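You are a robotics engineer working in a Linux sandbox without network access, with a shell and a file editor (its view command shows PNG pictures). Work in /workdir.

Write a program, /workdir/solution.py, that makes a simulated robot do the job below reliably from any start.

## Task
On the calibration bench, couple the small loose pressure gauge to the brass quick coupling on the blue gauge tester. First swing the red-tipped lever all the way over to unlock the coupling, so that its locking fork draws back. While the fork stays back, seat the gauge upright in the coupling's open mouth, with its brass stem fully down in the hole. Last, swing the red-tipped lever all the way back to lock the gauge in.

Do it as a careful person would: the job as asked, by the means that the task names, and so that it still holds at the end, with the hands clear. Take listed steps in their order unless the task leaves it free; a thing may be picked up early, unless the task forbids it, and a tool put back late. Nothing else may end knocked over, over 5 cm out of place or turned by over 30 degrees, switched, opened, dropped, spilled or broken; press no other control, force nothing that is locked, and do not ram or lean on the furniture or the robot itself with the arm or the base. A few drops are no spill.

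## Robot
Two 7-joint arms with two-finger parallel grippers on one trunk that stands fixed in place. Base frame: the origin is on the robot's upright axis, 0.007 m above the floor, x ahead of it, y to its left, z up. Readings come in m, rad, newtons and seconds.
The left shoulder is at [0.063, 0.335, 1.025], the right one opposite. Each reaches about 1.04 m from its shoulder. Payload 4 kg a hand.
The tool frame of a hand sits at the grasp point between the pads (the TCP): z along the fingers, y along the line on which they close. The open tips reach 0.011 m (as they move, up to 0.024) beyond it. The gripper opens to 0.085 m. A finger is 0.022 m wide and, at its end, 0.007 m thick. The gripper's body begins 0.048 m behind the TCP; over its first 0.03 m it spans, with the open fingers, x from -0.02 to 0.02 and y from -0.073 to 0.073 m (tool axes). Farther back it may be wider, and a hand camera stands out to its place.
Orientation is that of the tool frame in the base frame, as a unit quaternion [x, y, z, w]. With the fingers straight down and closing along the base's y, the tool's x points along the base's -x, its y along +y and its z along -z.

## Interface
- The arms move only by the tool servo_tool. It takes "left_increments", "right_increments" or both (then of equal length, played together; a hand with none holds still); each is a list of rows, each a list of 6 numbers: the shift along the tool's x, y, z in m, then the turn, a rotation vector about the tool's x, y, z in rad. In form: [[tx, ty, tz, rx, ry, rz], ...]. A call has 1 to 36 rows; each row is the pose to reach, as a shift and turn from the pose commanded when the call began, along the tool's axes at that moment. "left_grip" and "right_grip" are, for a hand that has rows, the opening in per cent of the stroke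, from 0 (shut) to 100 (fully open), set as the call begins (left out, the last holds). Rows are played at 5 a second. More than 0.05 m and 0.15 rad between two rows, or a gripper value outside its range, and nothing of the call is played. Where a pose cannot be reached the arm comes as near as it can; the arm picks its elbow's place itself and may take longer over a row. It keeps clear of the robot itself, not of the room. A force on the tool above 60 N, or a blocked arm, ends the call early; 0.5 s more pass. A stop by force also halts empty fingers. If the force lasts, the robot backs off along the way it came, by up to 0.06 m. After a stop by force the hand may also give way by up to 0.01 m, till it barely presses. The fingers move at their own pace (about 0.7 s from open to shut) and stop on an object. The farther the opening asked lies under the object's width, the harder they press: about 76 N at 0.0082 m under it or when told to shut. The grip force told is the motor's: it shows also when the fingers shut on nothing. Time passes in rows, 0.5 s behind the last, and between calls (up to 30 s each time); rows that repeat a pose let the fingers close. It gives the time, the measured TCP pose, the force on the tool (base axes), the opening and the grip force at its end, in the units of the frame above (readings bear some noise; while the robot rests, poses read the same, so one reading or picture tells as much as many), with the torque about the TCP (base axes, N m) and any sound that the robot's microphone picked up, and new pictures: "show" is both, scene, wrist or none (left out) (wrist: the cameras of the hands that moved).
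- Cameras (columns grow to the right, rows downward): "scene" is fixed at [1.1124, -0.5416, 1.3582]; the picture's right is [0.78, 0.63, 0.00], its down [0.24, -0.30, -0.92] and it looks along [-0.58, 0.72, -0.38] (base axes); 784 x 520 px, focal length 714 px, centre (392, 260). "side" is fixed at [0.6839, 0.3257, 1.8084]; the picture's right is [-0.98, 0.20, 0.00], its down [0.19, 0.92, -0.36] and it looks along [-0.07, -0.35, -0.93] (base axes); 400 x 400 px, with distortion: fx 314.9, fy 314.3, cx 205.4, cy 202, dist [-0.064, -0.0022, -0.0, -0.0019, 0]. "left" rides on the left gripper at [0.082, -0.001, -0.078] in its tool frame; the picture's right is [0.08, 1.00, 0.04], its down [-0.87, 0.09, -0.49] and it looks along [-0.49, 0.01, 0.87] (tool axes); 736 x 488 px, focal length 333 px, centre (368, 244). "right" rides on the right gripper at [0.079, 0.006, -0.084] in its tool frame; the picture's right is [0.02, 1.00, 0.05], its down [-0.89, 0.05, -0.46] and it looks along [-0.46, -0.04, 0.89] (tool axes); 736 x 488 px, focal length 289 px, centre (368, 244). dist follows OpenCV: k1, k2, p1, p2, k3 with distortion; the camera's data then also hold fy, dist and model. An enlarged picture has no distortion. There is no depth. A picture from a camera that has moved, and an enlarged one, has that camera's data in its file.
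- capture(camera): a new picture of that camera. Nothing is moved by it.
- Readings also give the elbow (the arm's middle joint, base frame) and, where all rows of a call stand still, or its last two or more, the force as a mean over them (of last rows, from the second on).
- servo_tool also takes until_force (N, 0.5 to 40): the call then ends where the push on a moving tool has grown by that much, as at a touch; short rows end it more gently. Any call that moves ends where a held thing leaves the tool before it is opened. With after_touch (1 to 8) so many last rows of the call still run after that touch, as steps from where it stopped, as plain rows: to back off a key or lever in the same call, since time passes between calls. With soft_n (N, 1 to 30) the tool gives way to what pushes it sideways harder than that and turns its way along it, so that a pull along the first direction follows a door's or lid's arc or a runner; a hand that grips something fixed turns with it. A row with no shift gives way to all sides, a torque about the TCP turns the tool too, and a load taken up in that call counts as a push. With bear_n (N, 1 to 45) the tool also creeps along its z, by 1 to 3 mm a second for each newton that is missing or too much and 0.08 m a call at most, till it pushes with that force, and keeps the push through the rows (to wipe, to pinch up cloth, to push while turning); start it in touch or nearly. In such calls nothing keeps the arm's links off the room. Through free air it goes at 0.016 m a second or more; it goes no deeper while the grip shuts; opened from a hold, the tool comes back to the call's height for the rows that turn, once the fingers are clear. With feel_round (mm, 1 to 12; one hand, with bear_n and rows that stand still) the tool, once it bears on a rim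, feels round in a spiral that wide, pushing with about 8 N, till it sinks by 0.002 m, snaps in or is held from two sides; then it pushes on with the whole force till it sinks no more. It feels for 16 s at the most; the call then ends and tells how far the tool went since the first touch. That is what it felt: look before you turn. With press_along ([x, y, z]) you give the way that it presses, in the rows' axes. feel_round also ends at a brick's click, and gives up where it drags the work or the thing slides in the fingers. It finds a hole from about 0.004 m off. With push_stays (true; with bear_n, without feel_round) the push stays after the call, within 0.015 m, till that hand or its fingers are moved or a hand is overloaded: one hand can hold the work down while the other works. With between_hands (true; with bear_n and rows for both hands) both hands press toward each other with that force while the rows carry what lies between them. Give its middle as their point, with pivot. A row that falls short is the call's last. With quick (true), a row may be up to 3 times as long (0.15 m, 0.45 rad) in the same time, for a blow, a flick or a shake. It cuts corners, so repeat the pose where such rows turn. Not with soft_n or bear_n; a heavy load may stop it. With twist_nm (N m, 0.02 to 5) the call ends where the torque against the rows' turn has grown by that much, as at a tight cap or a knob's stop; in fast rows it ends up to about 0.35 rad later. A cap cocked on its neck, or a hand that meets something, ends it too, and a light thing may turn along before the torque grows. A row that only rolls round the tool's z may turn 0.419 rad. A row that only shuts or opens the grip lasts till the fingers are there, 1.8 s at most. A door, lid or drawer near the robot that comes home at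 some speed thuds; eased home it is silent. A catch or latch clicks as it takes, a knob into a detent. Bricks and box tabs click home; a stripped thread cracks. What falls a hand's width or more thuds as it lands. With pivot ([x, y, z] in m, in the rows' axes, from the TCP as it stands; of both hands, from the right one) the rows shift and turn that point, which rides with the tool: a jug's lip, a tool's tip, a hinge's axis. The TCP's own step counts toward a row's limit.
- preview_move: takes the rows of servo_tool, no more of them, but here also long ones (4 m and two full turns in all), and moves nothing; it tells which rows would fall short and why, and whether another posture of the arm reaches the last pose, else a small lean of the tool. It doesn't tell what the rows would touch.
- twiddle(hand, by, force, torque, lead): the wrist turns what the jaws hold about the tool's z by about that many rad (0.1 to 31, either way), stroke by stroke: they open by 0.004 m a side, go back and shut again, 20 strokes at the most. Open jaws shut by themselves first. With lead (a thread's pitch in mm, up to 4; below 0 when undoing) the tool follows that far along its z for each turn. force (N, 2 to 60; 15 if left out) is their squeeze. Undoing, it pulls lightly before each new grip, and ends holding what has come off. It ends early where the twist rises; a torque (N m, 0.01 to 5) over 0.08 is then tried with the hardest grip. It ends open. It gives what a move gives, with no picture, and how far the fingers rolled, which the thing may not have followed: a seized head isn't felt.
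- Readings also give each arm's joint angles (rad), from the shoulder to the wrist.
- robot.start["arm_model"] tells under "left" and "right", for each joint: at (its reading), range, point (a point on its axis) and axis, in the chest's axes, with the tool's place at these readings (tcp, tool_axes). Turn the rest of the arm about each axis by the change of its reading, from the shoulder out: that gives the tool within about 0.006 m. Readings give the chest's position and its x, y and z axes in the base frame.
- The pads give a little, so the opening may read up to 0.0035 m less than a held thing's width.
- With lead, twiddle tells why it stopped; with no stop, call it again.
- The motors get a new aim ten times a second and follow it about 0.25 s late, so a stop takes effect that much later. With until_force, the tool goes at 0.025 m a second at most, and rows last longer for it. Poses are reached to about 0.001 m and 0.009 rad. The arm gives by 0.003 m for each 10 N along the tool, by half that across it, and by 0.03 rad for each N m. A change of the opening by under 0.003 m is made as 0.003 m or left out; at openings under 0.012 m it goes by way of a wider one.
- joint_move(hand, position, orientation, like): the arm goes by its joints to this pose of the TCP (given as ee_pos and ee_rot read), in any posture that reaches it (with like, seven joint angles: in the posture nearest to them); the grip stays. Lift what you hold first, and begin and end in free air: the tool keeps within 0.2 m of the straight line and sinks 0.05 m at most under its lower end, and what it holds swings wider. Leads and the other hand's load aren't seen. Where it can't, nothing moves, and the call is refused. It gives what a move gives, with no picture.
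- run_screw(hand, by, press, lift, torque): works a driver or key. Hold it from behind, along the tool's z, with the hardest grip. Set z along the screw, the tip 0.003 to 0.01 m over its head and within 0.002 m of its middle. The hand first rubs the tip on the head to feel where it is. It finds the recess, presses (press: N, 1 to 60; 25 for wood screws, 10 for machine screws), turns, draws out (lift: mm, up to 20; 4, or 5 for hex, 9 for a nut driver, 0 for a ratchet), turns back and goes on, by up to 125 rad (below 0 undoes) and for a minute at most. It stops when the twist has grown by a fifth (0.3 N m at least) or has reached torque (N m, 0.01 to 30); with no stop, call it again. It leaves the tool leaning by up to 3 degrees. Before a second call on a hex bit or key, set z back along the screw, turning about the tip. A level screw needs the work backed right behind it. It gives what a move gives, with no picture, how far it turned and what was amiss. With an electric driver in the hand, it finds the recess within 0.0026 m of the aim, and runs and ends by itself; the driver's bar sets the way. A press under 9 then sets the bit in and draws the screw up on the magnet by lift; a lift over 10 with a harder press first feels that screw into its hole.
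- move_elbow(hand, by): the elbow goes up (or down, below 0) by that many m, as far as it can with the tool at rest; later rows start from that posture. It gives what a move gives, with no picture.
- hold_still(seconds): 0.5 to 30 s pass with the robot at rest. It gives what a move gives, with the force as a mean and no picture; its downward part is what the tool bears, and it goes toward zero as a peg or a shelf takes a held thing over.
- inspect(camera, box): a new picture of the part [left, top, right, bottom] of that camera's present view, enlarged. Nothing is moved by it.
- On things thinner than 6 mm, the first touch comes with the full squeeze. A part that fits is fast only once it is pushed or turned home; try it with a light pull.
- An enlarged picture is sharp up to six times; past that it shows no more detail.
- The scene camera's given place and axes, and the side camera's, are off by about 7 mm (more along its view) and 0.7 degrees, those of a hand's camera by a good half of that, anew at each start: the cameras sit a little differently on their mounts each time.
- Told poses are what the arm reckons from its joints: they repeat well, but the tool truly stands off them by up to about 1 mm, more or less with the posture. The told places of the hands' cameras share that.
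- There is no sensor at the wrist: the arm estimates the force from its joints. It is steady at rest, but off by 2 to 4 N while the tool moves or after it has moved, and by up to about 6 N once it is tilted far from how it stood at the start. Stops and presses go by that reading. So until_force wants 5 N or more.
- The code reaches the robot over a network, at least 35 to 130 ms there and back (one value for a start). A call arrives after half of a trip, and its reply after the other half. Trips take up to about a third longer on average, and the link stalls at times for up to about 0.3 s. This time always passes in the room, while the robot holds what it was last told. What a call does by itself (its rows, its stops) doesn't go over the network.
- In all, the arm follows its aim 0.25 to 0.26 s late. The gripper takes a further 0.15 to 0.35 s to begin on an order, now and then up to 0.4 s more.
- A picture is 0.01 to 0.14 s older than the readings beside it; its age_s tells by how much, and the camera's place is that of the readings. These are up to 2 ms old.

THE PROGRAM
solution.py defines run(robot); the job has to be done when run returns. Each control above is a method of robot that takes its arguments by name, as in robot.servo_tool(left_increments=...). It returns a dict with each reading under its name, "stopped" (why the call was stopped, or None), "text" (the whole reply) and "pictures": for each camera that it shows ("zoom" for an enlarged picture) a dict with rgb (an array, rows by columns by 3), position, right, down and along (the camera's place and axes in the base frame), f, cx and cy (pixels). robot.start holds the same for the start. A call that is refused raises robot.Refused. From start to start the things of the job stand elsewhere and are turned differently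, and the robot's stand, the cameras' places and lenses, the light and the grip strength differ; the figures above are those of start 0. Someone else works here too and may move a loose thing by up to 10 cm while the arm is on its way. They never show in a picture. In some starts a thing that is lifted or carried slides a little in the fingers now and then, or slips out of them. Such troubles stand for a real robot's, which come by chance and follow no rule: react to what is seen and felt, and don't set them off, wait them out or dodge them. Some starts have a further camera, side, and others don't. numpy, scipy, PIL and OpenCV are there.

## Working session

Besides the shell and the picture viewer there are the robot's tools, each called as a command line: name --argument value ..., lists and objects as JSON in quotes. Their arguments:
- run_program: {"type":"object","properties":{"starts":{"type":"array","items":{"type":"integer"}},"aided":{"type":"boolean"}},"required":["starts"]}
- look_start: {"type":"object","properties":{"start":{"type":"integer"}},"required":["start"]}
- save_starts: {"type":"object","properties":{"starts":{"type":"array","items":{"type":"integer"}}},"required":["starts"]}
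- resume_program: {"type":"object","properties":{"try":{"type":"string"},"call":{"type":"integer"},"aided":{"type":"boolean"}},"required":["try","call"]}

Start 0 reads:
t: 0.0
left_ee_pos: [0.3348, 0.1719, 1.1874]
left_ee_rot: [0.0, 1.0, 0.0, 0.0]
left_ft_force: [0.0, 0.0, 0.0]
left_torque: [0.0, 0.0, 0.0]
left_opening: 0.0853
left_finger_force: 0.1
left_joint angles: [0.562, 0.016, 0.045, 1.391, 0.0, 1.735, 2.625]
left_elbow: [0.0681, 0.3311, 1.4459]
right_ee_pos: [0.435, -0.1477, 1.133]
right_ee_rot: [0.0, 1.0, 0.0, 0.0]
right_ft_force: [0.0, 0.0, 0.0]
right_torque: [0.0, 0.0, 0.0]
right_opening: 0.0853
right_finger_force: 0.1
right_joint angles: [0.066, 0.293, -0.552, 1.278, 0.152, 1.613, 2.548]
right_elbow: [0.178, -0.328, 1.4289]
chest position: [-0.0, -0.0002, 1.0248]
chest axes: [[1.0, 0.0, 0.0], [0.0, 1.0, 0.0], [0.0, 0.0, 1.0]]
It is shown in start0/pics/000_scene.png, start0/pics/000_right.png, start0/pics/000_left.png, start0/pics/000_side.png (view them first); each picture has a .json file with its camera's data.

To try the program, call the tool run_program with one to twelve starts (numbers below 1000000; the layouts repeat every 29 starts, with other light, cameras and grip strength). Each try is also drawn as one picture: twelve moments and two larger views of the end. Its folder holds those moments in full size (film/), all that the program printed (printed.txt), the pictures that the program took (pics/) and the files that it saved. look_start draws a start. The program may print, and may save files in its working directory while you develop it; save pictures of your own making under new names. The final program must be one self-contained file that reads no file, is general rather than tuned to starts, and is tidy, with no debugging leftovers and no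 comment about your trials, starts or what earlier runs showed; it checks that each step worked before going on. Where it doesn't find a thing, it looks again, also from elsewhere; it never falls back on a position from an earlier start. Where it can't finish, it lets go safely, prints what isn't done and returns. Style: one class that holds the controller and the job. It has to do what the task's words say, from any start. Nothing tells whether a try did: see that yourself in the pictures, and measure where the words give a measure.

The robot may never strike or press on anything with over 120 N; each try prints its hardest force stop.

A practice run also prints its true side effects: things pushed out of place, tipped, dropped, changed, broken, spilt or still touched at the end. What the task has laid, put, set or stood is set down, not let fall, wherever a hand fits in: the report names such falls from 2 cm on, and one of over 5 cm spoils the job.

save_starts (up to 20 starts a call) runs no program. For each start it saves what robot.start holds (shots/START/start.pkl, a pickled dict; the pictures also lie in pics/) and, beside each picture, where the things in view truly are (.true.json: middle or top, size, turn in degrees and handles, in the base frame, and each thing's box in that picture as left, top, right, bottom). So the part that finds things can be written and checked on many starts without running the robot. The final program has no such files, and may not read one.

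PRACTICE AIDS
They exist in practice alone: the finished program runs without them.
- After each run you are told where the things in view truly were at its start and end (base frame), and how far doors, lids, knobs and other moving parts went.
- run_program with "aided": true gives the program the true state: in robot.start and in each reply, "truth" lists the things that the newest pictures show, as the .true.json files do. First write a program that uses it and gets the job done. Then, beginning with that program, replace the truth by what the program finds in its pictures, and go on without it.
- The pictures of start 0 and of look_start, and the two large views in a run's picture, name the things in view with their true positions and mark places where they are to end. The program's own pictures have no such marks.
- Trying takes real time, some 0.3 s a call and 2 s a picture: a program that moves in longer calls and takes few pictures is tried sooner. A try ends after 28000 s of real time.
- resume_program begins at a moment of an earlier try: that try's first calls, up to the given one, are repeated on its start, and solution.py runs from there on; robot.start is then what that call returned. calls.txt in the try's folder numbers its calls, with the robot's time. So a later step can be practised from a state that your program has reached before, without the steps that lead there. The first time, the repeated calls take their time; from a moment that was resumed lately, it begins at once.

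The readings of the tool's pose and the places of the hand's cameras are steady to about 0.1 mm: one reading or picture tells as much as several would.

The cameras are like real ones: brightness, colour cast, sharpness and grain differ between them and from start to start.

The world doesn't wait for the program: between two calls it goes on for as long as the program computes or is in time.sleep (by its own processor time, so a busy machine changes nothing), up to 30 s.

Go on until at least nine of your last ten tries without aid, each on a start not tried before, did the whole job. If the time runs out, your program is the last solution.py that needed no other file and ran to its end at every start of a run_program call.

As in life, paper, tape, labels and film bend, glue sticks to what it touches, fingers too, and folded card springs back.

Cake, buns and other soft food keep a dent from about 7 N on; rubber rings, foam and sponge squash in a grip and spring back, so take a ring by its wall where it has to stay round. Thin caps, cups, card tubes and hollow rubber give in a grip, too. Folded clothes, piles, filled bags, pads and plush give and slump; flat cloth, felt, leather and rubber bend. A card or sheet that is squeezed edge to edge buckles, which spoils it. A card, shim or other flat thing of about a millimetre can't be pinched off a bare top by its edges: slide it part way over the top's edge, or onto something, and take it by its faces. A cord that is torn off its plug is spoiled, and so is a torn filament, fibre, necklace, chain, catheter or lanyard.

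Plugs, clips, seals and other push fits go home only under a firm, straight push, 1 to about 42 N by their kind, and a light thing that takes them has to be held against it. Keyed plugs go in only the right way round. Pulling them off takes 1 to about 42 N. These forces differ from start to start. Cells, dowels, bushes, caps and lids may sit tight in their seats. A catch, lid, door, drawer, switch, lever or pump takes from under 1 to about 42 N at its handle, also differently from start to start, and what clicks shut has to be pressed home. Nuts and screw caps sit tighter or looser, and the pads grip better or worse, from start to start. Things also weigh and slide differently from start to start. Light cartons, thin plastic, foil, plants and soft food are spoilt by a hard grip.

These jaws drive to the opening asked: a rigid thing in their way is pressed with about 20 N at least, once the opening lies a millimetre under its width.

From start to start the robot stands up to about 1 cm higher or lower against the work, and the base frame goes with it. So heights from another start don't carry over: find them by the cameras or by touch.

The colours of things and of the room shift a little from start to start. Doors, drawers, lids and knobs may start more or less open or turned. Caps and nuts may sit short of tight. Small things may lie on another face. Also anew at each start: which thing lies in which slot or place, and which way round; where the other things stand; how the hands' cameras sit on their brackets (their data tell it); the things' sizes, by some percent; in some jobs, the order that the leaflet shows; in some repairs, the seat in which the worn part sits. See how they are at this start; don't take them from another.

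```bash
cd /workdir && ls -laR . | head -60 && cat start0/pics/*.json; nproc; free -g; python3 --version; pip list 2>/dev/null
```

```text
.:
total 16
drwxr-xr-x  4 agent agent 4096 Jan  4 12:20 .
drwxr-xr-x 22 root  root  4096 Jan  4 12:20 ..
drwxr-xr-x  2 agent agent 4096 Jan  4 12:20 pics
drwxr-xr-x  3 agent agent 4096 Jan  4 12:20 start0

./pics:
total 8
drwxr-xr-x 2 agent agent 4096 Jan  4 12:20 .
drwxr-xr-x 4 agent agent 4096 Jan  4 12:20 ..

./start0:
total 12
drwxr-xr-x 3 agent agent 4096 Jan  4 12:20 .
drwxr-xr-x 4 agent agent 4096 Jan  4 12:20 ..
drwxr-xr-x 2 agent agent 4096 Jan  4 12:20 pics

./start0/pics:
total 1888
drwxr-xr-x 2 agent agent   4096 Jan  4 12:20 .
drwxr-xr-x 3 agent agent   4096 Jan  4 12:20 ..
-rw-r--r-- 1 agent agent    199 Jan  1  1970 000_left.json
-rw-r--r-- 1 agent agent 520432 Jan  1  1970 000_left.png
-rw-r--r-- 1 agent agent    199 Jan  1  1970 000_right.json
-rw-r--r-- 1 agent agent 472586 Jan  1  1970 000_right.png
-rw-r--r-- 1 agent agent    197 Jan  1  1970 000_scene.json
-rw-r--r-- 1 agent agent 680067 Jan  1  1970 000_scene.png
-rw-r--r-- 1 agent agent    273 Jan  1  1970 000_side.json
-rw-r--r-- 1 agent agent 222142 Jan  1  1970 000_side.png
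{"position": [0.2514, 0.1704, 1.2658], "right": [-0.0842, 0.9956, -0.0411], "down": [0.8677, 0.0935, 0.4881], "along": [0.4898, 0.0054, -0.8718], "f": 333.0, "cx": 368.0, "cy": 244.0, "age_s": 0.034}{"position": [0.356, -0.1423, 1.217], "right": [-0.0244, 0.9983, -0.0528], "down": [0.8859, 0.0461, 0.4616], "along": [0.4633, -0.0355, -0.8856], "f": 288.6, "cx": 368.0, "cy": 244.0, "age_s": 0.031}{"position": [1.1124, -0.5416, 1.3582], "right": [0.7798, 0.626, 0.0], "down": [0.2397, -0.2986, -0.9238], "along": [-0.5783, 0.7204, -0.3829], "f": 714.3, "cx": 392.0, "cy": 260.0, "age_s": 0.039}{"position": [0.6839, 0.3257, 1.8084], "right": [-0.98, 0.1991, 0.0], "down": [0.1861, 0.9159, -0.3558], "along": [-0.0708, -0.3487, -0.9346], "f": 314.9, "cx": 205.4, "cy": 202.0, "fy": 314.3, "dist": [-0.064, -0.0022, -0.0, -0.0019, 0], "model": "radial", "age_s": 0.021}2
               total        used        free      shared  buff/cache   available
Mem:               3           0           3           0           0           3
Swap:              0           0           0
Python 3.13.15
```

View /workdir/start0/pics/000_scene.png

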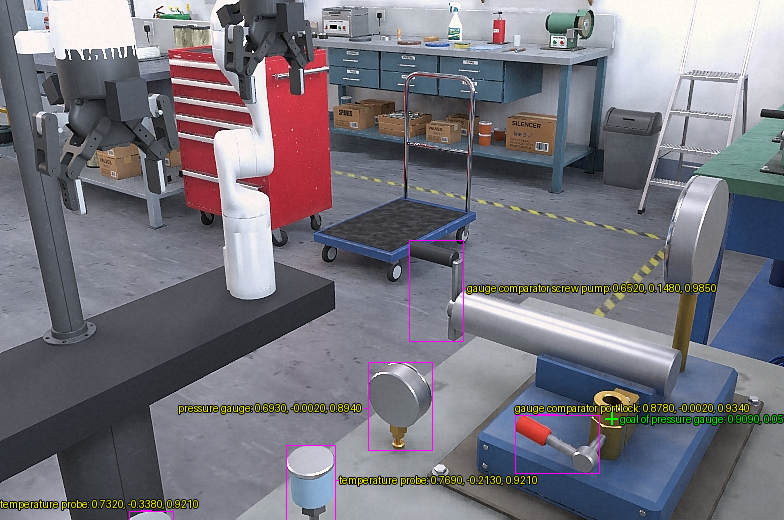

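View /workdir/start0/pics/000_right.png

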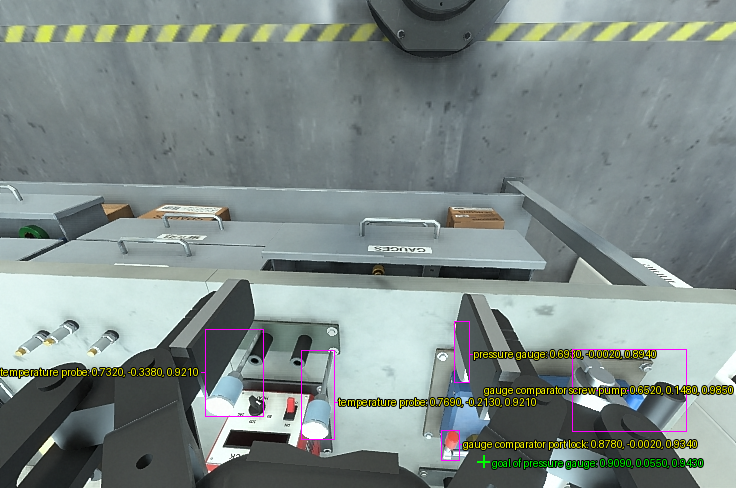

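View /workdir/start0/pics/000_left.png

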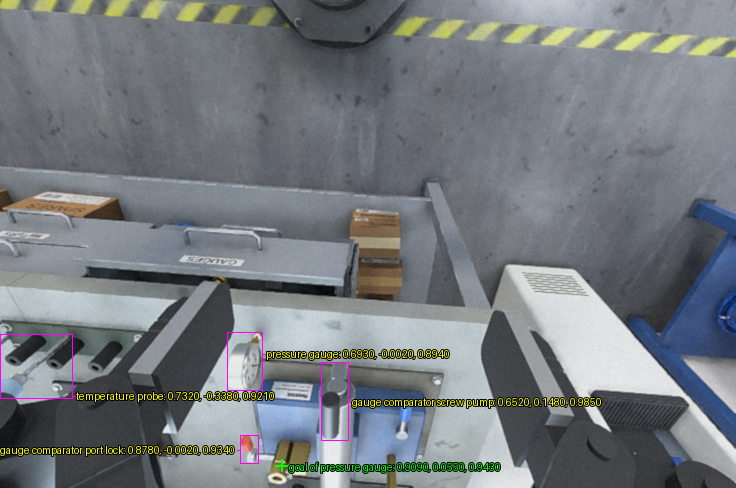

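View /workdir/start0/pics/000_side.png

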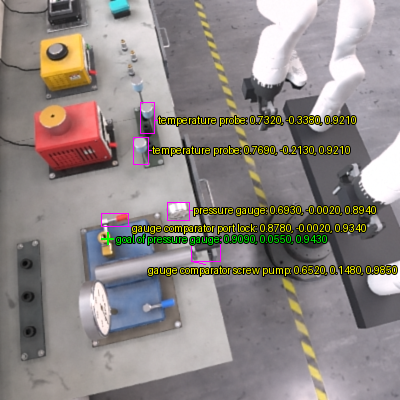

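save_starts --starts '[0,1,2,3,4,5,6,7,8,9,10,11,12,13,14,15,16,17,18,19]'

```text
shots/0: start.pkl, pics/000_scene.true.json, pics/000_right.true.json, pics/000_left.true.json, pics/000_side.true.json
shots/1: start.pkl, pics/000_scene.true.json, pics/000_right.true.json, pics/000_left.true.json, pics/000_side.true.json
shots/2: start.pkl, pics/000_scene.true.json, pics/000_right.true.json, pics/000_left.true.json, pics/000_side.true.json
shots/3: start.pkl, pics/000_scene.true.json, pics/000_right.true.json, pics/000_left.true.json, pics/000_side.true.json
shots/4: start.pkl, pics/000_scene.true.json, pics/000_right.true.json, pics/000_left.true.json, pics/000_side.true.json
shots/5: start.pkl, pics/000_scene.true.json, pics/000_right.true.json, pics/000_left.true.json, pics/000_side.true.json
shots/6: start.pkl, pics/000_scene.true.json, pics/000_right.true.json, pics/000_left.true.json, pics/000_side.true.json
shots/7: start.pkl, pics/000_scene.true.json, pics/000_right.true.json, pics/000_left.true.json, pics/000_side.true.json
shots/8: start.pkl, pics/000_scene.true.json, pics/000_right.true.json, pics/000_left.true.json, pics/000_side.true.json
shots/9: start.pkl, pics/000_scene.true.json, pics/000_right.true.json, pics/000_left.true.json, pics/000_side.true.json
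shots/10: start.pkl, pics/000_scene.true.json, pics/000_right.true.json, pics/000_left.true.json, pics/000_side.true.json
shots/11: start.pkl, pics/000_scene.true.json, pics/000_right.true.json, pics/000_left.true.json, pics/000_side.true.json
shots/12: start.pkl, pics/000_scene.true.json, pics/000_right.true.json, pics/000_left.true.json, pics/000_side.true.json
shots/13: start.pkl, pics/000_scene.true.json, pics/000_right.true.json, pics/000_left.true.json, pics/000_side.true.json
shots/14: start.pkl, pics/000_scene.true.json, pics/000_right.true.json, pics/000_left.true.json, pics/000_side.true.json
shots/15: start.pkl, pics/000_scene.true.json, pics/000_right.true.json, pics/000_left.true.json, pics/000_side.true.json
shots/16: start.pkl, pics/000_scene.true.json, pics/000_right.true.json, pics/000_left.true.json, pics/000_side.true.json
shots/17: start.pkl, pics/000_scene.true.json, pics/000_right.true.json, pics/000_left.true.json, pics/000_side.true.json
shots/18: start.pkl, pics/000_scene.true.json, pics/000_right.true.json, pics/000_left.true.json, pics/000_side.true.json
shots/19: start.pkl, pics/000_scene.true.json, pics/000_right.true.json, pics/000_left.true.json, pics/000_side.true.json
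```

save_starts --starts '[20,21,22,23,24,25,26,27,28,29,30,31,32,33,34,35,36,37,38,39]'

```text
shots/20: start.pkl, pics/000_scene.true.json, pics/000_right.true.json, pics/000_left.true.json, pics/000_side.true.json
shots/21: start.pkl, pics/000_scene.true.json, pics/000_right.true.json, pics/000_left.true.json, pics/000_side.true.json
shots/22: start.pkl, pics/000_scene.true.json, pics/000_right.true.json, pics/000_left.true.json, pics/000_side.true.json
shots/23: start.pkl, pics/000_scene.true.json, pics/000_right.true.json, pics/000_left.true.json, pics/000_side.true.json
shots/24: start.pkl, pics/000_scene.true.json, pics/000_right.true.json, pics/000_left.true.json, pics/000_side.true.json
shots/25: start.pkl, pics/000_scene.true.json, pics/000_right.true.json, pics/000_left.true.json, pics/000_side.true.json
shots/26: start.pkl, pics/000_scene.true.json, pics/000_right.true.json, pics/000_left.true.json, pics/000_side.true.json
shots/27: start.pkl, pics/000_scene.true.json, pics/000_right.true.json, pics/000_left.true.json, pics/000_side.true.json
shots/28: start.pkl, pics/000_scene.true.json, pics/000_right.true.json, pics/000_left.true.json, pics/000_side.true.json
shots/29: start.pkl, pics/000_scene.true.json, pics/000_right.true.json, pics/000_left.true.json, pics/000_side.true.json
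shots/30: start.pkl, pics/000_scene.true.json, pics/000_right.true.json, pics/000_left.true.json, pics/000_side.true.json
shots/31: start.pkl, pics/000_scene.true.json, pics/000_right.true.json, pics/000_left.true.json, pics/000_side.true.json
shots/32: start.pkl, pics/000_scene.true.json, pics/000_right.true.json, pics/000_left.true.json, pics/000_side.true.json
shots/33: start.pkl, pics/000_scene.true.json, pics/000_right.true.json, pics/000_left.true.json, pics/000_side.true.json
shots/34: start.pkl, pics/000_scene.true.json, pics/000_right.true.json, pics/000_left.true.json, pics/000_side.true.json
shots/35: start.pkl, pics/000_scene.true.json, pics/000_right.true.json, pics/000_left.true.json, pics/000_side.true.json
shots/36: start.pkl, pics/000_scene.true.json, pics/000_right.true.json, pics/000_left.true.json, pics/000_side.true.json
shots/37: start.pkl, pics/000_scene.true.json, pics/000_right.true.json, pics/000_left.true.json, pics/000_side.true.json
shots/38: start.pkl, pics/000_scene.true.json, pics/000_right.true.json, pics/000_left.true.json, pics/000_side.true.json
shots/39: start.pkl, pics/000_scene.true.json, pics/000_right.true.json, pics/000_left.true.json, pics/000_side.true.json
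```

```bash
cd /workdir && ls shots/0 shots/0/pics; for f in shots/0/pics/*.true.json; do echo $f; cat $f; echo; done; python3 -c "
import pickle
d=pickle.load(open('shots/0/start.pkl','rb'))
for k,v in d.items():
    if k=='pictures':
        for c,p in v.items(): print(c,{a:(b if a!='rgb' else b.shape) for a,b in p.items()})
    else: print(k,':',v)
"; python3 -c "
import numpy, scipy, PIL, cv2; print(numpy.__version__, scipy.__version__, PIL.__version__, cv2.__version__)"; python3 -c "import torch" ; python3 -c "import matplotlib"; python3 -c "import sklearn"; which gcc g++
```

```text
shots/0:
pics
start.pkl

shots/0/pics:
000_left.json
000_left.png
000_left.true.json
000_right.json
000_right.png
000_right.true.json
000_scene.json
000_scene.png
000_scene.true.json
000_side.json
000_side.png
000_side.true.json
shots/0/pics/000_left.true.json
{"time_s": 0.0, "things": [{"name": "gauge comparator port lock", "centre": [0.878, -0.002, 0.934], "handles": [[0.855, -0.003, 0.938]], "moves": "turns", "axis": [0.03, -1.0, 0.0], "pivot": [0.91, -0.001, 0.928], "now": 80.0, "shut_open": [0.0, 80.0], "box": [240, 435, 258, 463]}, {"name": "pressure gauge", "centre": [0.693, -0.002, 0.894], "size": [0.068, 0.024, 0.102], "yaw": -176.0, "tilt": 0, "foot_top_z": [0.843, 0.945], "box": [227, 332, 262, 390]}, {"name": "gauge comparator test port", "top": [0.909, 0.055, 0.943], "size": [0.017, 0.017], "yaw": -89.0}, {"name": "gauge comparator screw pump", "centre": [0.652, 0.148, 0.985], "handles": [[0.627, 0.147, 1.018]], "moves": "turns", "axis": [-1.0, -0.03, 0.0], "pivot": [0.677, 0.149, 0.953], "now": -0.0, "shut_open": [0.0, 3600.0], "box": [321, 362, 348, 440]}, {"name": "temperature probe", "centre": [0.769, -0.213, 0.921], "size": [0.038, 0.038, 0.14], "yaw": -43.0, "tilt":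 0, "foot_top_z": [0.851, 0.991]}, {"name": "temperature probe", "centre": [0.732, -0.338, 0.921], "size": [0.038, 0.038, 0.14], "yaw": -110.0, "tilt": 0, "foot_top_z": [0.851, 0.991], "box": [0, 334, 72, 398]}]}
shots/0/pics/000_right.true.json
{"time_s": 0.0, "things": [{"name": "gauge comparator port lock", "centre": [0.878, -0.002, 0.934], "handles": [[0.855, -0.003, 0.938]], "moves": "turns", "axis": [0.03, -1.0, 0.0], "pivot": [0.91, -0.001, 0.928], "now": 80.0, "shut_open": [0.0, 80.0], "box": [441, 430, 459, 460]}, {"name": "pressure gauge", "centre": [0.693, -0.002, 0.894], "size": [0.068, 0.024, 0.102], "yaw": -176.0, "tilt": 0, "foot_top_z": [0.843, 0.945], "box": [454, 321, 469, 382]}, {"name": "gauge comparator test port", "top": [0.909, 0.055, 0.943], "size": [0.017, 0.017], "yaw": -89.0}, {"name": "gauge comparator screw pump", "centre": [0.652, 0.148, 0.985], "handles": [[0.627, 0.147, 1.018]], "moves": "turns", "axis": [-1.0, -0.03, 0.0], "pivot": [0.677, 0.149, 0.953], "now": -0.0, "shut_open": [0.0, 3600.0], "box": [572, 349, 686, 431]}, {"name": "temperature probe", "centre": [0.769, -0.213, 0.921], "size": [0.038, 0.038, 0.14], "yaw": -43.0, "tilt": 0, "foot_top_z": [0.851, 0.991], "box": [301, 350, 334, 439]}, {"name": "temperature probe", "centre": [0.732, -0.338, 0.921], "size": [0.038, 0.038, 0.14], "yaw": -110.0, "tilt": 0, "foot_top_z": [0.851, 0.991], "box": [205, 329, 263, 416]}]}
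shots/0/pics/000_scene.true.json
{"time_s": 0.0, "things": [{"name": "gauge comparator port lock", "centre": [0.878, -0.002, 0.934], "handles": [[0.855, -0.003, 0.938]], "moves": "turns", "axis": [0.03, -1.0, 0.0], "pivot": [0.91, -0.001, 0.928], "now": 80.0, "shut_open": [0.0, 80.0], "box": [515, 415, 599, 473]}, {"name": "pressure gauge", "centre": [0.693, -0.002, 0.894], "size": [0.068, 0.024, 0.102], "yaw": -176.0, "tilt": 0, "foot_top_z": [0.843, 0.945], "box": [368, 362, 432, 450]}, {"name": "gauge comparator test port", "top": [0.909, 0.055, 0.943], "size": [0.017, 0.017], "yaw": -89.0}, {"name": "gauge comparator screw pump", "centre": [0.652, 0.148, 0.985], "handles": [[0.627, 0.147, 1.018]], "moves": "turns", "axis": [-1.0, -0.03, 0.0], "pivot": [0.677, 0.149, 0.953], "now": -0.0, "shut_open": [0.0, 3600.0], "box": [409, 240, 463, 341]}, {"name": "temperature probe", "centre": [0.769, -0.213, 0.921], "size": [0.038, 0.038, 0.14], "yaw": -43.0, "tilt": 0, "foot_top_z": [0.851, 0.991], "box": [286, 445, 335, 520]}, {"name": "temperature probe", "centre": [0.732, -0.338, 0.921], "size": [0.038, 0.038, 0.14], "yaw": -110.0, "tilt": 0, "foot_top_z": [0.851, 0.991], "box": [129, 511, 173, 520]}]}
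shots/0/pics/000_side.true.json
{"time_s": 0.0, "things": [{"name": "gauge comparator port lock", "centre": [0.878, -0.002, 0.934], "handles": [[0.855, -0.003, 0.938]], "moves": "turns", "axis": [0.03, -1.0, 0.0], "pivot": [0.91, -0.001, 0.928], "now": 80.0, "shut_open": [0.0, 80.0], "box": [101, 213, 128, 226]}, {"name": "pressure gauge", "centre": [0.693, -0.002, 0.894], "size": [0.068, 0.024, 0.102], "yaw": -176.0, "tilt": 0, "foot_top_z": [0.843, 0.945], "box": [167, 202, 189, 220]}, {"name": "gauge comparator test port", "top": [0.909, 0.055, 0.943], "size": [0.017, 0.017], "yaw": -89.0}, {"name": "gauge comparator screw pump", "centre": [0.652, 0.148, 0.985], "handles": [[0.627, 0.147, 1.018]], "moves": "turns", "axis": [-1.0, -0.03, 0.0], "pivot": [0.677, 0.149, 0.953], "now": -0.0, "shut_open": [0.0, 3600.0], "box": [191, 239, 220, 261]}, {"name": "temperature probe", "centre": [0.769, -0.213, 0.921], "size": [0.038, 0.038, 0.14], "yaw": -43.0, "tilt": 0, "foot_top_z": [0.851, 0.991], "box": [133, 137, 148, 164]}, {"name": "temperature probe", "centre": [0.732, -0.338, 0.921], "size": [0.038, 0.038, 0.14], "yaw": -110.0, "tilt": 0, "foot_top_z": [0.851, 0.991], "box": [140, 102, 154, 133]}]}
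stopped : None
text : t: 0.0
left_ee_pos: [0.3348, 0.1719, 1.1874]
left_ee_rot: [0.0, 1.0, 0.0, 0.0]
left_ft_force: [0.0, 0.0, 0.0]
left_torque: [0.0, 0.0, 0.0]
left_opening: 0.0853
left_finger_force: 0.1
left_joint angles: [0.562, 0.016, 0.045, 1.391, 0.0, 1.735, 2.625]
left_elbow: [0.0681, 0.3311, 1.4459]
right_ee_pos: [0.435, -0.1477, 1.133]
right_ee_rot: [0.0, 1.0, 0.0, 0.0]
right_ft_force: [0.0, 0.0, 0.0]
right_torque: [0.0, 0.0, 0.0]
right_opening: 0.0853
right_finger_force: 0.1
right_joint angles: [0.066, 0.293, -0.552, 1.278, 0.152, 1.613, 2.548]
right_elbow: [0.178, -0.328, 1.4289]
chest position: [-0.0, -0.0002, 1.0248]
chest axes: [[1.0, 0.0, 0.0], [0.0, 1.0, 0.0], [0.0, 0.0, 1.0]]
t : 0.0
left_ee_pos : [0.3348, 0.1719, 1.1874]
left_ee_rot : [0.0, 1.0, 0.0, 0.0]
left_ft_force : [0.0, 0.0, 0.0]
left_torque : [0.0, 0.0, 0.0]
left_opening : 0.0853
left_finger_force : 0.1
left_joint angles : [0.562, 0.016, 0.045, 1.391, 0.0, 1.735, 2.625]
left_elbow : [0.0681, 0.3311, 1.4459]
right_ee_pos : [0.435, -0.1477, 1.133]
right_ee_rot : [0.0, 1.0, 0.0, 0.0]
right_ft_force : [0.0, 0.0, 0.0]
right_torque : [0.0, 0.0, 0.0]
right_opening : 0.0853
right_finger_force : 0.1
right_joint angles : [0.066, 0.293, -0.552, 1.278, 0.152, 1.613, 2.548]
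right_elbow : [0.178, -0.328, 1.4289]
chest position : [-0.0, -0.0002, 1.0248]
chest axes : [[1.0, 0.0, 0.0], [0.0, 1.0, 0.0], [0.0, 0.0, 1.0]]
scene {'position': array([ 1.1124, -0.5416,  1.3582]), 'right': array([0.7798, 0.626 , 0.    ]), 'down': array([ 0.2397, -0.2986, -0.9238]), 'along': array([-0.5783,  0.7204, -0.3829]), 'f': 714.3, 'cx': 392.0, 'cy': 260.0, 'age_s': 0.039, 'rgb': (520, 784, 3)}
right {'position': array([ 0.356 , -0.1423,  1.217 ]), 'right': array([-0.0244,  0.9983, -0.0528]), 'down': array([0.8859, 0.0461, 0.4616]), 'along': array([ 0.4633, -0.0355, -0.8856]), 'f': 288.6, 'cx': 368.0, 'cy': 244.0, 'age_s': 0.031, 'rgb': (488, 736, 3)}
left {'position': array([0.2514, 0.1704, 1.2658]), 'right': array([-0.0842,  0.9956, -0.0411]), 'down': array([0.8677, 0.0935, 0.4881]), 'along': array([ 0.4898,  0.0054, -0.8718]), 'f': 333.0, 'cx': 368.0, 'cy': 244.0, 'age_s': 0.034, 'rgb': (488, 736, 3)}
side {'position': array([0.6839, 0.3257, 1.8084]), 'right': array([-0.98  ,  0.1991,  0.    ]), 'down': array([ 0.1861,  0.9159, -0.3558]), 'along': array([-0.0708, -0.3487, -0.9346]), 'f': 314.9, 'cx': 205.4, 'cy': 202.0, 'fy': 314.3, 'dist': array([-0.064 , -0.0022, -0.    , -0.0019,  0.    ]), 'model': 'radial', 'age_s': 0.021, 'rgb': (400, 400, 3)}
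arm_model : {'left': {'at': [0.56252, 0.01501, 0.04538, 1.39138, -0.0007, 1.73556, 2.62445], 'range': [[-3.05433, 3.05433], [-2.19911, 2.19911], [-3.05433, 3.05433], [0.03491, 2.53073], [-3.05433, 3.05433], [-2.04204, 2.04204], [-3.05433, 3.05433]], 'point': [[0.06, 0.33, -0.1284], [0.0629, 0.3345, 0.0], [0.069, 0.3382, 0.2104], [0.0685, 0.331, 0.4207], [0.2441, 0.2238, 0.4548], [0.3348, 0.172, 0.4721], [0.3347, 0.1719, 0.3047]], 'axis': [[0.0, 0.0, -1.0], [0.5333, 0.8459, 0.0], [0.0128, -0.008, 0.9999], [0.4944, 0.8692, 0.0007], [0.8575, -0.4878, 0.1636], [0.4945, 0.8692, 0.0001], [-0.0003, 0.0002, -1.0]], 'slides': [False, False, False, False, False, False, False], 'tcp': [0.3346, 0.1719, 0.1626], 'tool_axes': [[-1.0, 0.0, 0.0003], [0.0, 1.0, 0.0002], [-0.0003, 0.0002, -1.0]]}, 'right': {'at': [0.0665, 0.29287, -0.55152, 1.27758, 0.15167, 1.61268, 2.54905], 'range': [[-3.05433, 3.05433], [-2.19911, 2.19911], [-3.05433, 3.05433], [0.03491, 2.53073], [-3.05433, 3.05433], [-2.04204, 2.04204], [-3.05433, 3.05433]], 'point': [[0.06, -0.33, -0.1284], [0.0604, -0.3354, 0.0], [0.1214, -0.3377, 0.2014], [0.1784, -0.3285, 0.4038], [0.3476, -0.207, 0.4134], [0.4353, -0.1477, 0.4178], [0.4351, -0.1476, 0.2504]], 'axis': [[0.0, 0.0, 1.0], [-0.0664, 0.9978, 0.0], [-0.288, -0.0192, -0.9574], [-0.5572, 0.8165, 0.1513], [-0.8289, -0.5579, -0.0414], [-0.5584, 0.8296, 0.0002], [0.0006, 0.0001, 1.0]], 'slides': [False, False, False, False, False, False, False], 'tcp': [0.4351, -0.1476, 0.1083], 'tool_axes': [[-1.0, 0.0001, 0.0006], [0.0001, 1.0, -0.0001], [-0.0006, -0.0001, -1.0]]}}
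2.3.5 1.16.1 12.3.0 4.12.0Traceback (most recent call last):
  File "<string>", line 1, in <module>
    import torch
ModuleNotFoundError: No module named 'torch'
Traceback (most recent call last):
  File "<string>", line 1, in <module>
    import matplotlib
ModuleNotFoundError: No module named 'matplotlib'
Traceback (most recent call last):
  File "<string>", line 1, in <module>
    import sklearn
ModuleNotFoundError: No module named 'sklearn'
which: no gcc in (/usr/local/sbin:/usr/local/bin:/usr/sbin:/usr/bin:/sbin:/bin)
which: no g++ in (/usr/local/sbin:/usr/local/bin:/usr/sbin:/usr/bin:/sbin:/bin)
```

```bash
cd /workdir && mkdir -p tools v && cat > tools/summ.py <<'E'
import json,pickle,glob,sys,os
import numpy as np
def truth(s):
    out={}
    for f in sorted(glob.glob(f'/workdir/shots/{s}/pics/*.true.json')):
        for t in json.load(open(f))['things']:
            out.setdefault(t['name'],[])
            t={k:v for k,v in t.items() if k!='box'}
            if t not in out[t['name']]: out[t['name']].append(t)
    return out
if __name__=='__main__':
  for s in sorted(int(x) for x in os.listdir('/workdir/shots')):
    T=truth(s); d=pickle.load(open(f'/workdir/shots/{s}/start.pkl','rb'))
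    print(s,list(d['pictures']), d['left_ee_pos'],d['right_ee_pos'],d['chest position'], d['pictures']['scene']['position'])
    for k in ['pressure gauge','gauge comparator test port','gauge comparator port lock']:
        for t in T.get(k,[]): print('    ',{a:b for a,b in t.items() if a not in('name','moves')})
    print('    ',[k for k in T if k not in ['pressure gauge','gauge comparator test port','gauge comparator port lock','gauge comparator screw pump','temperature probe']])
E
python3 tools/summ.py | sed "s/'//g" | head -150
```

```text
0 [scene, right, left, side] [0.3348, 0.1719, 1.1874] [0.435, -0.1477, 1.133] [-0.0, -0.0002, 1.0248] [ 1.1124 -0.5416  1.3582]
     {centre: [0.693, -0.002, 0.894], size: [0.068, 0.024, 0.102], yaw: -176.0, tilt: 0, foot_top_z: [0.843, 0.945]}
     {top: [0.909, 0.055, 0.943], size: [0.017, 0.017], yaw: -89.0}
     {centre: [0.878, -0.002, 0.934], handles: [[0.855, -0.003, 0.938]], axis: [0.03, -1.0, 0.0], pivot: [0.91, -0.001, 0.928], now: 80.0, shut_open: [0.0, 80.0]}
     []
1 [scene, right, left, side] [0.3259, 0.1878, 1.2114] [0.3739, -0.0414, 1.1669] [-0.0, -0.0001, 1.025] [0.4903 0.8524 1.2375]
     {centre: [0.838, 0.128, 0.893], size: [0.068, 0.024, 0.102], yaw: 21.0, tilt: 0, foot_top_z: [0.842, 0.944]}
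     {top: [0.841, 0.237, 0.942], size: [0.017, 0.017], yaw: -86.0}
     {centre: [0.812, 0.179, 0.933], handles: [[0.79, 0.178, 0.937]], axis: [0.06, -1.0, 0.0], pivot: [0.845, 0.181, 0.927], now: 80.0, shut_open: [0.0, 80.0]}
     []
2 [scene, right, left, side] [0.3634, 0.0994, 1.1738] [0.3953, -0.2355, 1.1332] [0.0, 0.0, 1.0248] [ 0.8346 -0.7805  1.3737]
     {centre: [0.714, -0.054, 0.894], size: [0.068, 0.024, 0.102], yaw: -121.0, tilt: 0, foot_top_z: [0.843, 0.945]}
     {top: [0.893, -0.067, 0.943], size: [0.017, 0.017], yaw: -96.0}
     {centre: [0.855, -0.12, 0.934], handles: [[0.833, -0.117, 0.938]], axis: [-0.1, -0.99, 0.0], pivot: [0.888, -0.123, 0.928], now: 80.0, shut_open: [0.0, 80.0]}
     []
3 [scene, right, left, side] [0.3413, 0.1574, 1.1934] [0.3684, -0.0773, 1.1367] [0.0001, 0.0001, 1.0247] [0.5303 0.7495 1.3693]
     {centre: [0.643, 0.063, 0.898], size: [0.068, 0.024, 0.102], yaw: -79.0, tilt: 0, foot_top_z: [0.847, 0.949]}
     {top: [0.819, 0.141, 0.947], size: [0.017, 0.017], yaw: -86.0}
     {centre: [0.791, 0.083, 0.938], handles: [[0.768, 0.081, 0.942]], axis: [0.07, -1.0, 0.0], pivot: [0.823, 0.085, 0.932], now: 80.0, shut_open: [0.0, 80.0]}
     []
4 [scene, right, left, side] [0.4054, 0.2169, 1.1436] [0.3517, -0.1334, 1.1949] [-0.0, -0.0, 1.0248] [ 0.8554 -0.6953  1.2953]
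     {centre: [0.847, -0.135, 0.905], size: [0.068, 0.024, 0.102], yaw: -41.0, tilt: 0, foot_top_z: [0.854, 0.956]}
     {top: [0.914, 0.077, 0.954], size: [0.017, 0.017], yaw: -84.0}
     {centre: [0.887, 0.018, 0.944], handles: [[0.865, 0.016, 0.948]], axis: [0.1, -1.0, 0.0], pivot: [0.92, 0.021, 0.939], now: 80.0, shut_open: [0.0, 80.0]}
     [gauge comparator vent valve]
5 [scene, right, left, side] [0.3464, 0.1475, 1.2099] [0.4154, -0.1971, 1.1423] [0.0, 0.0001, 1.0248] [0.8964 0.6774 1.4157]
     {centre: [0.908, -0.093, 0.903], size: [0.068, 0.024, 0.102], yaw: 143.0, tilt: 0, foot_top_z: [0.852, 0.954]}
     {top: [0.939, 0.11, 0.952], size: [0.017, 0.017], yaw: -94.0}
     {centre: [0.902, 0.056, 0.943], handles: [[0.88, 0.058, 0.947]], axis: [-0.07, -1.0, 0.0], pivot: [0.935, 0.054, 0.937], now: 80.0, shut_open: [0.0, 80.0]}
     []
6 [scene, right, left, side] [0.3255, 0.1878, 1.1945] [0.3414, -0.1578, 1.2104] [-0.0001, -0.0, 1.025] [ 0.6797 -0.7217  1.303 ]
     {centre: [0.698, -0.056, 0.908], size: [0.068, 0.024, 0.102], yaw: -92.0, tilt: 0, foot_top_z: [0.857, 0.959]}
     {top: [0.865, 0.118, 0.957], size: [0.017, 0.017], yaw: -86.0}
     {centre: [0.836, 0.06, 0.948], handles: [[0.814, 0.058, 0.952]], axis: [0.06, -1.0, 0.0], pivot: [0.869, 0.062, 0.942], now: 80.0, shut_open: [0.0, 80.0]}
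     []
7 [scene, right, left, side] [0.4169, 0.1944, 1.136] [0.4185, -0.1909, 1.1359] [-0.0, -0.0, 1.0249] [ 0.7353 -1.0145  1.5352]
     {centre: [0.591, -0.194, 0.897], size: [0.068, 0.024, 0.102], yaw: 124.0, tilt: 0, foot_top_z: [0.846, 0.948]}
     {top: [0.827, 0.064, 0.946], size: [0.017, 0.017], yaw: -86.0}
     {centre: [0.798, 0.006, 0.937], handles: [[0.775, 0.004, 0.941]], axis: [0.07, -1.0, 0.0], pivot: [0.83, 0.008, 0.931], now: 80.0, shut_open: [0.0, 80.0]}
     [gauge comparator vent valve]
8 [scene, right, left, side] [0.3341, 0.1736, 1.204] [0.3353, -0.1696, 1.2186] [0.0002, 0.0001, 1.0247] [ 0.1014 -0.5135  1.4122]
     {centre: [0.732, -0.092, 0.9], size: [0.068, 0.024, 0.102], yaw: 22.0, tilt: 0, foot_top_z: [0.849, 0.951]}
     {top: [0.894, 0.08, 0.949], size: [0.017, 0.017], yaw: -91.0}
     {centre: [0.86, 0.025, 0.94], handles: [[0.837, 0.025, 0.944]], axis: [-0.02, -1.0, 0.0], pivot: [0.893, 0.024, 0.934], now: 80.0, shut_open: [0.0, 80.0]}
     []
9 [scene, right, left, side] [0.3355, 0.1699, 1.2146] [0.361, -0.1057, 1.1435] [0.0, 0.0001, 1.0247] [ 0.5161 -0.658   1.3243]
     {centre: [0.631, 0.04, 0.904], size: [0.068, 0.024, 0.102], yaw: 38.0, tilt: 0, foot_top_z: [0.853, 0.955]}
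     {top: [0.848, 0.092, 0.953], size: [0.017, 0.017], yaw: -84.0}
     {centre: [0.821, 0.033, 0.944], handles: [[0.799, 0.03, 0.948]], axis: [0.1, -1.0, 0.0], pivot: [0.853, 0.036, 0.938], now: 80.0, shut_open: [0.0, 80.0]}
     []
10 [scene, right, left, side] [0.358, 0.1157, 1.1494] [0.429, -0.1664, 1.1493] [-0.0001, -0.0002, 1.0249] [0.6834 0.7036 1.2552]
     {centre: [0.657, -0.069, 0.91], size: [0.068, 0.024, 0.102], yaw: -4.0, tilt: 0, foot_top_z: [0.859, 0.961]}
     {top: [0.853, 0.034, 0.959], size: [0.017, 0.017], yaw: -94.0}
     {centre: [0.816, -0.02, 0.95], handles: [[0.793, -0.018, 0.954]], axis: [-0.08, -1.0, 0.0], pivot: [0.848, -0.022, 0.944], now: 80.0, shut_open: [0.0, 80.0]}
     [dry block calibrator power switch]
11 [scene, right, left, side] [0.4252, 0.1754, 1.1376] [0.3477, -0.1432, 1.2112] [0.0001, -0.0, 1.0249] [ 0.5206 -0.7115  1.2234]
     {centre: [0.612, -0.091, 0.899], size: [0.068, 0.024, 0.102], yaw: -178.0, tilt: 0, foot_top_z: [0.848, 0.95]}
     {top: [0.804, 0.11, 0.948], size: [0.017, 0.017], yaw: -87.0}
     {centre: [0.775, 0.052, 0.938], handles: [[0.753, 0.051, 0.942]], axis: [0.06, -1.0, 0.0], pivot: [0.808, 0.054, 0.933], now: 80.0, shut_open: [0.0, 80.0]}
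     [gauge comparator vent valve, gauge comparator locking fork]
12 [scene, right, left, side] [0.3253, 0.1895, 1.1937] [0.3668, -0.0841, 1.1459] [0.0001, -0.0001, 1.0248] [ 1.0116 -0.5784  1.3589]
     {centre: [0.782, -0.116, 0.907], size: [0.068, 0.024, 0.102], yaw: 107.0, tilt: 0, foot_top_z: [0.856, 0.958]}
     {top: [0.828, 0.175, 0.956], size: [0.017, 0.017], yaw: -84.0}
     {centre: [0.802, 0.116, 0.947], handles: [[0.779, 0.113, 0.951]], axis: [0.11, -0.99, 0.0], pivot: [0.834, 0.119, 0.941], now: 80.0, shut_open: [0.0, 80.0]}
     []
13 [scene, right, left, side] [0.4332, 0.1547, 1.1472] [0.3523, -0.1321, 1.1763] [-0.0001, -0.0001, 1.0248] [0.2701 0.6182 1.3643]
     {centre: [0.955, -0.174, 0.908], size: [0.068, 0.024, 0.102], yaw: -135.0, tilt: 0, foot_top_z: [0.857, 0.959]}
     {top: [0.918, 0.055, 0.957], size: [0.017, 0.017], yaw: -92.0}
     {centre: [0.884, 0.0, 0.948], handles: [[0.861, 0.001, 0.952]], axis: [-0.03, -1.0, 0.0], pivot: [0.916, -0.001, 0.942], now: 80.0, shut_open: [0.0, 80.0]}
     []
14 [scene, right, left, side] [0.4037, 0.2201, 1.1416] [0.3702, -0.0668, 1.1872] [-0.0001, 0.0002, 1.0248] [ 0.4714 -0.668   1.2228]
     {centre: [0.693, -0.056, 0.902], size: [0.068, 0.024, 0.102], yaw: -163.0, tilt: 0, foot_top_z: [0.851, 0.953]}
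     {top: [0.876, 0.187, 0.951], size: [0.017, 0.017], yaw: -85.0}
     {centre: [0.848, 0.128, 0.942], handles: [[0.826, 0.126, 0.946]], axis: [0.08, -1.0, 0.0], pivot: [0.881, 0.131, 0.936], now: 80.0, shut_open: [0.0, 80.0]}
     [gauge comparator vent valve]
15 [scene, right, left, side] [0.3973, 0.2313, 1.1689] [0.361, -0.1053, 1.1758] [-0.0001, 0.0001, 1.025] [ 0.6465 -0.6441  1.2723]
     {centre: [0.604, 0.151, 0.906], size: [0.068, 0.024, 0.102], yaw: 13.0, tilt: 0, foot_top_z: [0.855, 0.957]}
     {top: [0.829, 0.143, 0.955], size: [0.017, 0.017], yaw: -84.0}
     {centre: [0.802, 0.084, 0.946], handles: [[0.78, 0.081, 0.95]], axis: [0.1, -0.99, 0.0], pivot: [0.835, 0.087, 0.94], now: 80.0, shut_open: [0.0, 80.0]}
     [gauge comparator vent valve]
16 [scene, right, left, side] [0.4144, 0.1995, 1.1418] [0.4388, -0.1376, 1.1419] [-0.0002, 0.0, 1.0247] [ 0.6704 -0.7131  1.2506]
     {centre: [0.949, -0.071, 0.903], size: [0.068, 0.024, 0.102], yaw: -104.0, tilt: 0, foot_top_z: [0.852, 0.954]}
     {top: [0.883, 0.064, 0.952], size: [0.017, 0.017], yaw: -88.0}
     {centre: [0.852, 0.007, 0.943], handles: [[0.829, 0.006, 0.947]], axis: [0.03, -1.0, 0.0], pivot: [0.884, 0.008, 0.937], now: 80.0, shut_open: [0.0, 80.0]}
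     [gauge comparator vent valve]
17 [scene, right, left, side] [0.3263, 0.1879, 1.2273] [0.3633, -0.0984, 1.2141] [0.0001, 0.0, 1.0249] [1.2395 0.3561 1.254 ]
     {centre: [0.686, -0.248, 0.893], size: [0.068, 0.024, 0.102], yaw: -75.0, tilt: 0, foot_top_z: [0.842, 0.944]}
     {top: [0.81, 0.128, 0.942], size: [0.017, 0.017], yaw: -93.0}
     {centre: [0.775, 0.073, 0.933], handles: [[0.752, 0.074, 0.937]], axis: [-0.05, -1.0, 0.0], pivot: [0.807, 0.072, 0.927], now: 80.0, shut_open: [0.0, 80.0]}
     []
18 [scene, right, left, side] [0.3739, 0.0419, 1.2546] [0.3542, -0.2945, 1.2075] [0.0001, -0.0002, 1.0247] [0.9397 0.4191 1.3584]
     {centre: [0.798, -0.319, 0.9], size: [0.068, 0.024, 0.102], yaw: 94.0, tilt: 0, foot_top_z: [0.849, 0.951]}
     {top: [0.837, -0.22, 0.949], size: [0.017, 0.017], yaw: -129.0}
     {centre: [0.777, -0.243, 0.94], handles: [[0.759, -0.229, 0.944]], axis: [-0.63, -0.78, 0.0], pivot: [0.802, -0.263, 0.934], now: 80.0, shut_open: [0.0, 80.0]}
     [dry block calibrator power switch, dry block calibrator heat knob]
19 [scene, right, left, side] [0.3558, 0.1217, 1.1495] [0.4227, -0.1811, 1.1497] [0.0001, -0.0, 1.0249] [ 1.3275 -0.1486  1.3736]
     {centre: [0.583, -0.234, 0.911], size: [0.068, 0.024, 0.102], yaw: -87.0, tilt: 0, foot_top_z: [0.86, 0.962]}
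     {top: [0.844, 0.058, 0.96], size: [0.017, 0.017], yaw: -94.0}
     {centre: [0.808, 0.005, 0.95], handles: [[0.785, 0.006, 0.954]], axis: [-0.08, -1.0, 0.0], pivot: [0.84, 0.002, 0.945], now: 80.0, shut_open: [0.0, 80.0]}
     [dry block calibrator power switch]
20 [scene, right, left, side] [0.4287, 0.1665, 1.1472] [0.3395, -0.163, 1.1836] [-0.0001, -0.0, 1.0249] [ 0.9711 -0.5937  1.3086]
     {centre: [0.612, -0.009, 0.907], size: [0.068, 0.024, 0.102], yaw: -126.0, tilt: 0, foot_top_z: [0.856, 0.958]}
     {top: [0.806, 0.026, 0.956], size: [0.017, 0.017], yaw: -91.0}
     {centre: [0.773, -0.03, 0.947], handles: [[0.75, -0.03, 0.951]], axis: [-0.01, -1.0, 0.0], pivot: [0.805, -0.03, 0.941], now: 80.0, shut_open: [0.0, 80.0]}
     [gauge comparator vent valve, gauge comparator locking fork]
21 [scene, right, left, side] [0.3613, 0.2842, 1.1959] [0.3756, -0.0158, 1.2267] [0.0002, 0.0001, 1.0248] [0.3804 0.8704 1.3161]
     {centre: [0.908, 0.069, 0.91], size: [0.068, 0.024, 0.102], yaw: 156.0, tilt: 0, foot_top_z: [0.859, 0.961]}
     {top: [0.783, 0.28, 0.959], size: [0.017, 0.017], yaw: -83.0}
     {centre: [0.757, 0.221, 0.95], handles: [[0.734, 0.218, 0.954]], axis: [0.12, -0.99, 0.0], pivot: [0.789, 0.224, 0.944], now: 80.0, shut_open: [0.0, 80.0]}
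     [gauge comparator vent valve]
22 [scene, right, left, side] [0.3495, 0.4165, 1.2122] [0.4588, 0.0309, 1.1475] [-0.0001, -0.0002, 1.0248] [0.8949 0.9358 1.4015]
     {centre: [0.59, 0.387, 0.909], size: [0.068, 0.024, 0.102], yaw: -136.0, tilt: 0, foot_top_z: [0.858, 0.96]}
     {top: [0.573, 0.602, 0.958], size: [0.017, 0.017], yaw: -45.0}
     {centre: [0.59, 0.54, 0.948], handles: [[0.574, 0.524, 0.952]], axis: [0.71, -0.7, 0.0], pivot: [0.613, 0.563, 0.943], now: 80.0, shut_open: [0.0, 80.0]}
     [gauge comparator locking fork, gauge comparator vent valve]
23 [scene, right, left, side] [0.423, 0.1799, 1.1412] [0.4189, -0.1891, 1.1412] [0.0001, -0.0, 1.0248] [ 0.4994 -0.801   1.3405]
     {centre: [0.575, -0.282, 0.902], size: [0.068, 0.024, 0.102], yaw: 98.0, tilt: 0, foot_top_z: [0.851, 0.953]}
     {top: [0.841, 0.035, 0.951], size: [0.017, 0.017], yaw: -92.0}
     {centre: [0.806, -0.02, 0.942], handles: [[0.784, -0.019, 0.946]], axis: [-0.04, -1.0, 0.0], pivot: [0.839, -0.021, 0.936], now: 80.0, shut_open: [0.0, 80.0]}
     [gauge comparator vent valve, dry block calibrator power switch]
24 [scene, right, left, side] [0.2976, 0.455, 1.1739] [0.3753, 0.0235, 1.1473] [0.0, 0.0001, 1.0247] [-0.2811  0.5813  1.2169]
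     {centre: [0.768, 0.508, 0.908], size: [0.068, 0.024, 0.102], yaw: 81.0, tilt: 0, foot_top_z: [0.857, 0.959]}
     {top: [0.578, 0.543, 0.957], size: [0.017, 0.017], yaw: -51.0}
     {centre: [0.588, 0.479, 0.947], handles: [[0.571, 0.465, 0.951]], axis: [0.63, -0.77, 0.0], pivot: [0.614, 0.5, 0.942], now: 80.0, shut_open: [0.0, 80.0]}
     [gauge comparator vent valve, gauge comparator locking fork]
25 [scene, right, left, side] [0.3289, 0.1818, 1.1838] [0.4358, -0.148, 1.1343] [-0.0001, 0.0001, 1.0248] [ 0.992  -0.6367  1.3809]
     {centre: [0.833, -0.139, 0.895], size: [0.068, 0.024, 0.102], yaw: -148.0, tilt: 0, foot_top_z: [0.844, 0.946]}
     {top: [0.907, 0.106, 0.944], size: [0.017, 0.017], yaw: -89.0}
     {centre: [0.876, 0.049, 0.935], handles: [[0.854, 0.049, 0.939]], axis: [0.02, -1.0, 0.0], pivot: [0.909, 0.05, 0.929], now: 80.0, shut_open: [0.0, 80.0]}
     []
26 [scene, right, left, side] [0.4119, 0.2047, 1.1664] [0.3483, -0.1412, 1.2024] [0.0001, 0.0001, 1.0248] [ 1.1541 -0.4432  1.278 ]
     {centre: [0.797, -0.026, 0.902], size: [0.068, 0.024, 0.102], yaw: -52.0, tilt: 0, foot_top_z: [0.851, 0.953]}
     {top: [0.83, 0.124, 0.951], size: [0.017, 0.017], yaw: -88.0}
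     {centre: [0.8, 0.067, 0.942], handles: [[0.777, 0.066, 0.946]], axis: [0.04, -1.0, 0.0], pivot: [0.832, 0.068, 0.936], now: 80.0, shut_open: [0.0, 80.0]}
     [gauge comparator vent valve]
27 [scene, right, left, side] [0.4072, 0.2133, 1.1425] [0.4319, -0.1579, 1.1426] [-0.0001, -0.0001, 1.0249] [ 1.2617 -0.3843  1.3566]
     {centre: [0.921, -0.102, 0.903], size: [0.068, 0.024, 0.102], yaw: -40.0, tilt: 0, foot_top_z: [0.852, 0.954]}
     {top: [0.903, 0.136, 0.952], size: [0.017, 0.017], yaw: -85.0}
     {centre: [0.875, 0.077, 0.943], handles: [[0.853, 0.075, 0.947]], axis: [0.08, -1.0, 0.0], pivot: [0.908, 0.08, 0.937], now: 80.0, shut_open: [0.0, 80.0]}
     [gauge comparator vent valve]
28 [scene, right, left, side] [0.3589, 0.1146, 1.1684] [0.3865, -0.2496, 1.1898] [0.0001, -0.0001, 1.0247] [ 0.8819 -0.8028  1.4036]
     {centre: [0.927, -0.222, 0.893], size: [0.068, 0.024, 0.102], yaw: 136.0, tilt: 0, foot_top_z: [0.842, 0.944]}
     {top: [0.929, -0.036, 0.942], size: [0.017, 0.017], yaw: -94.0}
     {centre: [0.892, -0.089, 0.933], handles: [[0.869, -0.088, 0.937]], axis: [-0.08, -1.0, 0.0], pivot: [0.924, -0.092, 0.927], now: 80.0, shut_open: [0.0, 80.0]}
     []
29 [scene, right, left, side] [0.3318, 0.1772, 1.1884] [0.3417, -0.157, 1.2006] [0.0, -0.0001, 1.0249] [ 0.7725 -0.7191  1.3484]
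     {centre: [0.693, -0.002, 0.894], size: [0.068, 0.024, 0.102], yaw: -176.0, tilt: 0, foot_top_z: [0.843, 0.945]}
     {top: [0.909, 0.055, 0.943], size: [0.017, 0.017], yaw: -89.0}
     {centre: [0.878, -0.002, 0.934], handles: [[0.855, -0.003, 0.938]], axis: [0.03, -1.0, 0.0], pivot: [0.91, -0.001, 0.928], now: 80.0, shut_open: [0.0, 80.0]}
     []
```

```bash
cd /workdir && cat > tools/mont.py <<'E'
import sys,cv2,numpy as np
def mont(files,out,cols,w):
    ims=[]
    for f in files:
        im=cv2.imread(f); h=int(im.shape[0]*w/im.shape[1]); im=cv2.resize(im,(w,h),interpolation=cv2.INTER_AREA)
        cv2.putText(im,f.replace('shots/','').replace('pics/','').replace('.png','')[-28:],(3,14),0,0.5,(0,255,255),1); ims.append(im)
    H=max(i.shape[0] for i in ims)
    ims=[np.pad(i,((0,H-i.shape[0]),(0,0),(0,0))) for i in ims]
    while len(ims)%cols: ims.append(np.zeros_like(ims[0]))
    cv2.imwrite(out,np.vstack([np.hstack(ims[i:i+cols]) for i in range(0,len(ims),cols)]))
if __name__=='__main__':
    mont(sys.argv[4:],sys.argv[1],int(sys.argv[2]),int(sys.argv[3]))
E
python3 tools/mont.py v/m.png 3 620 $(for i in 1 2 3 4 5 6 7 8 9 10 11 12; do echo shots/$i/pics/000_scene.png; done)
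```

```text
(no output)
```

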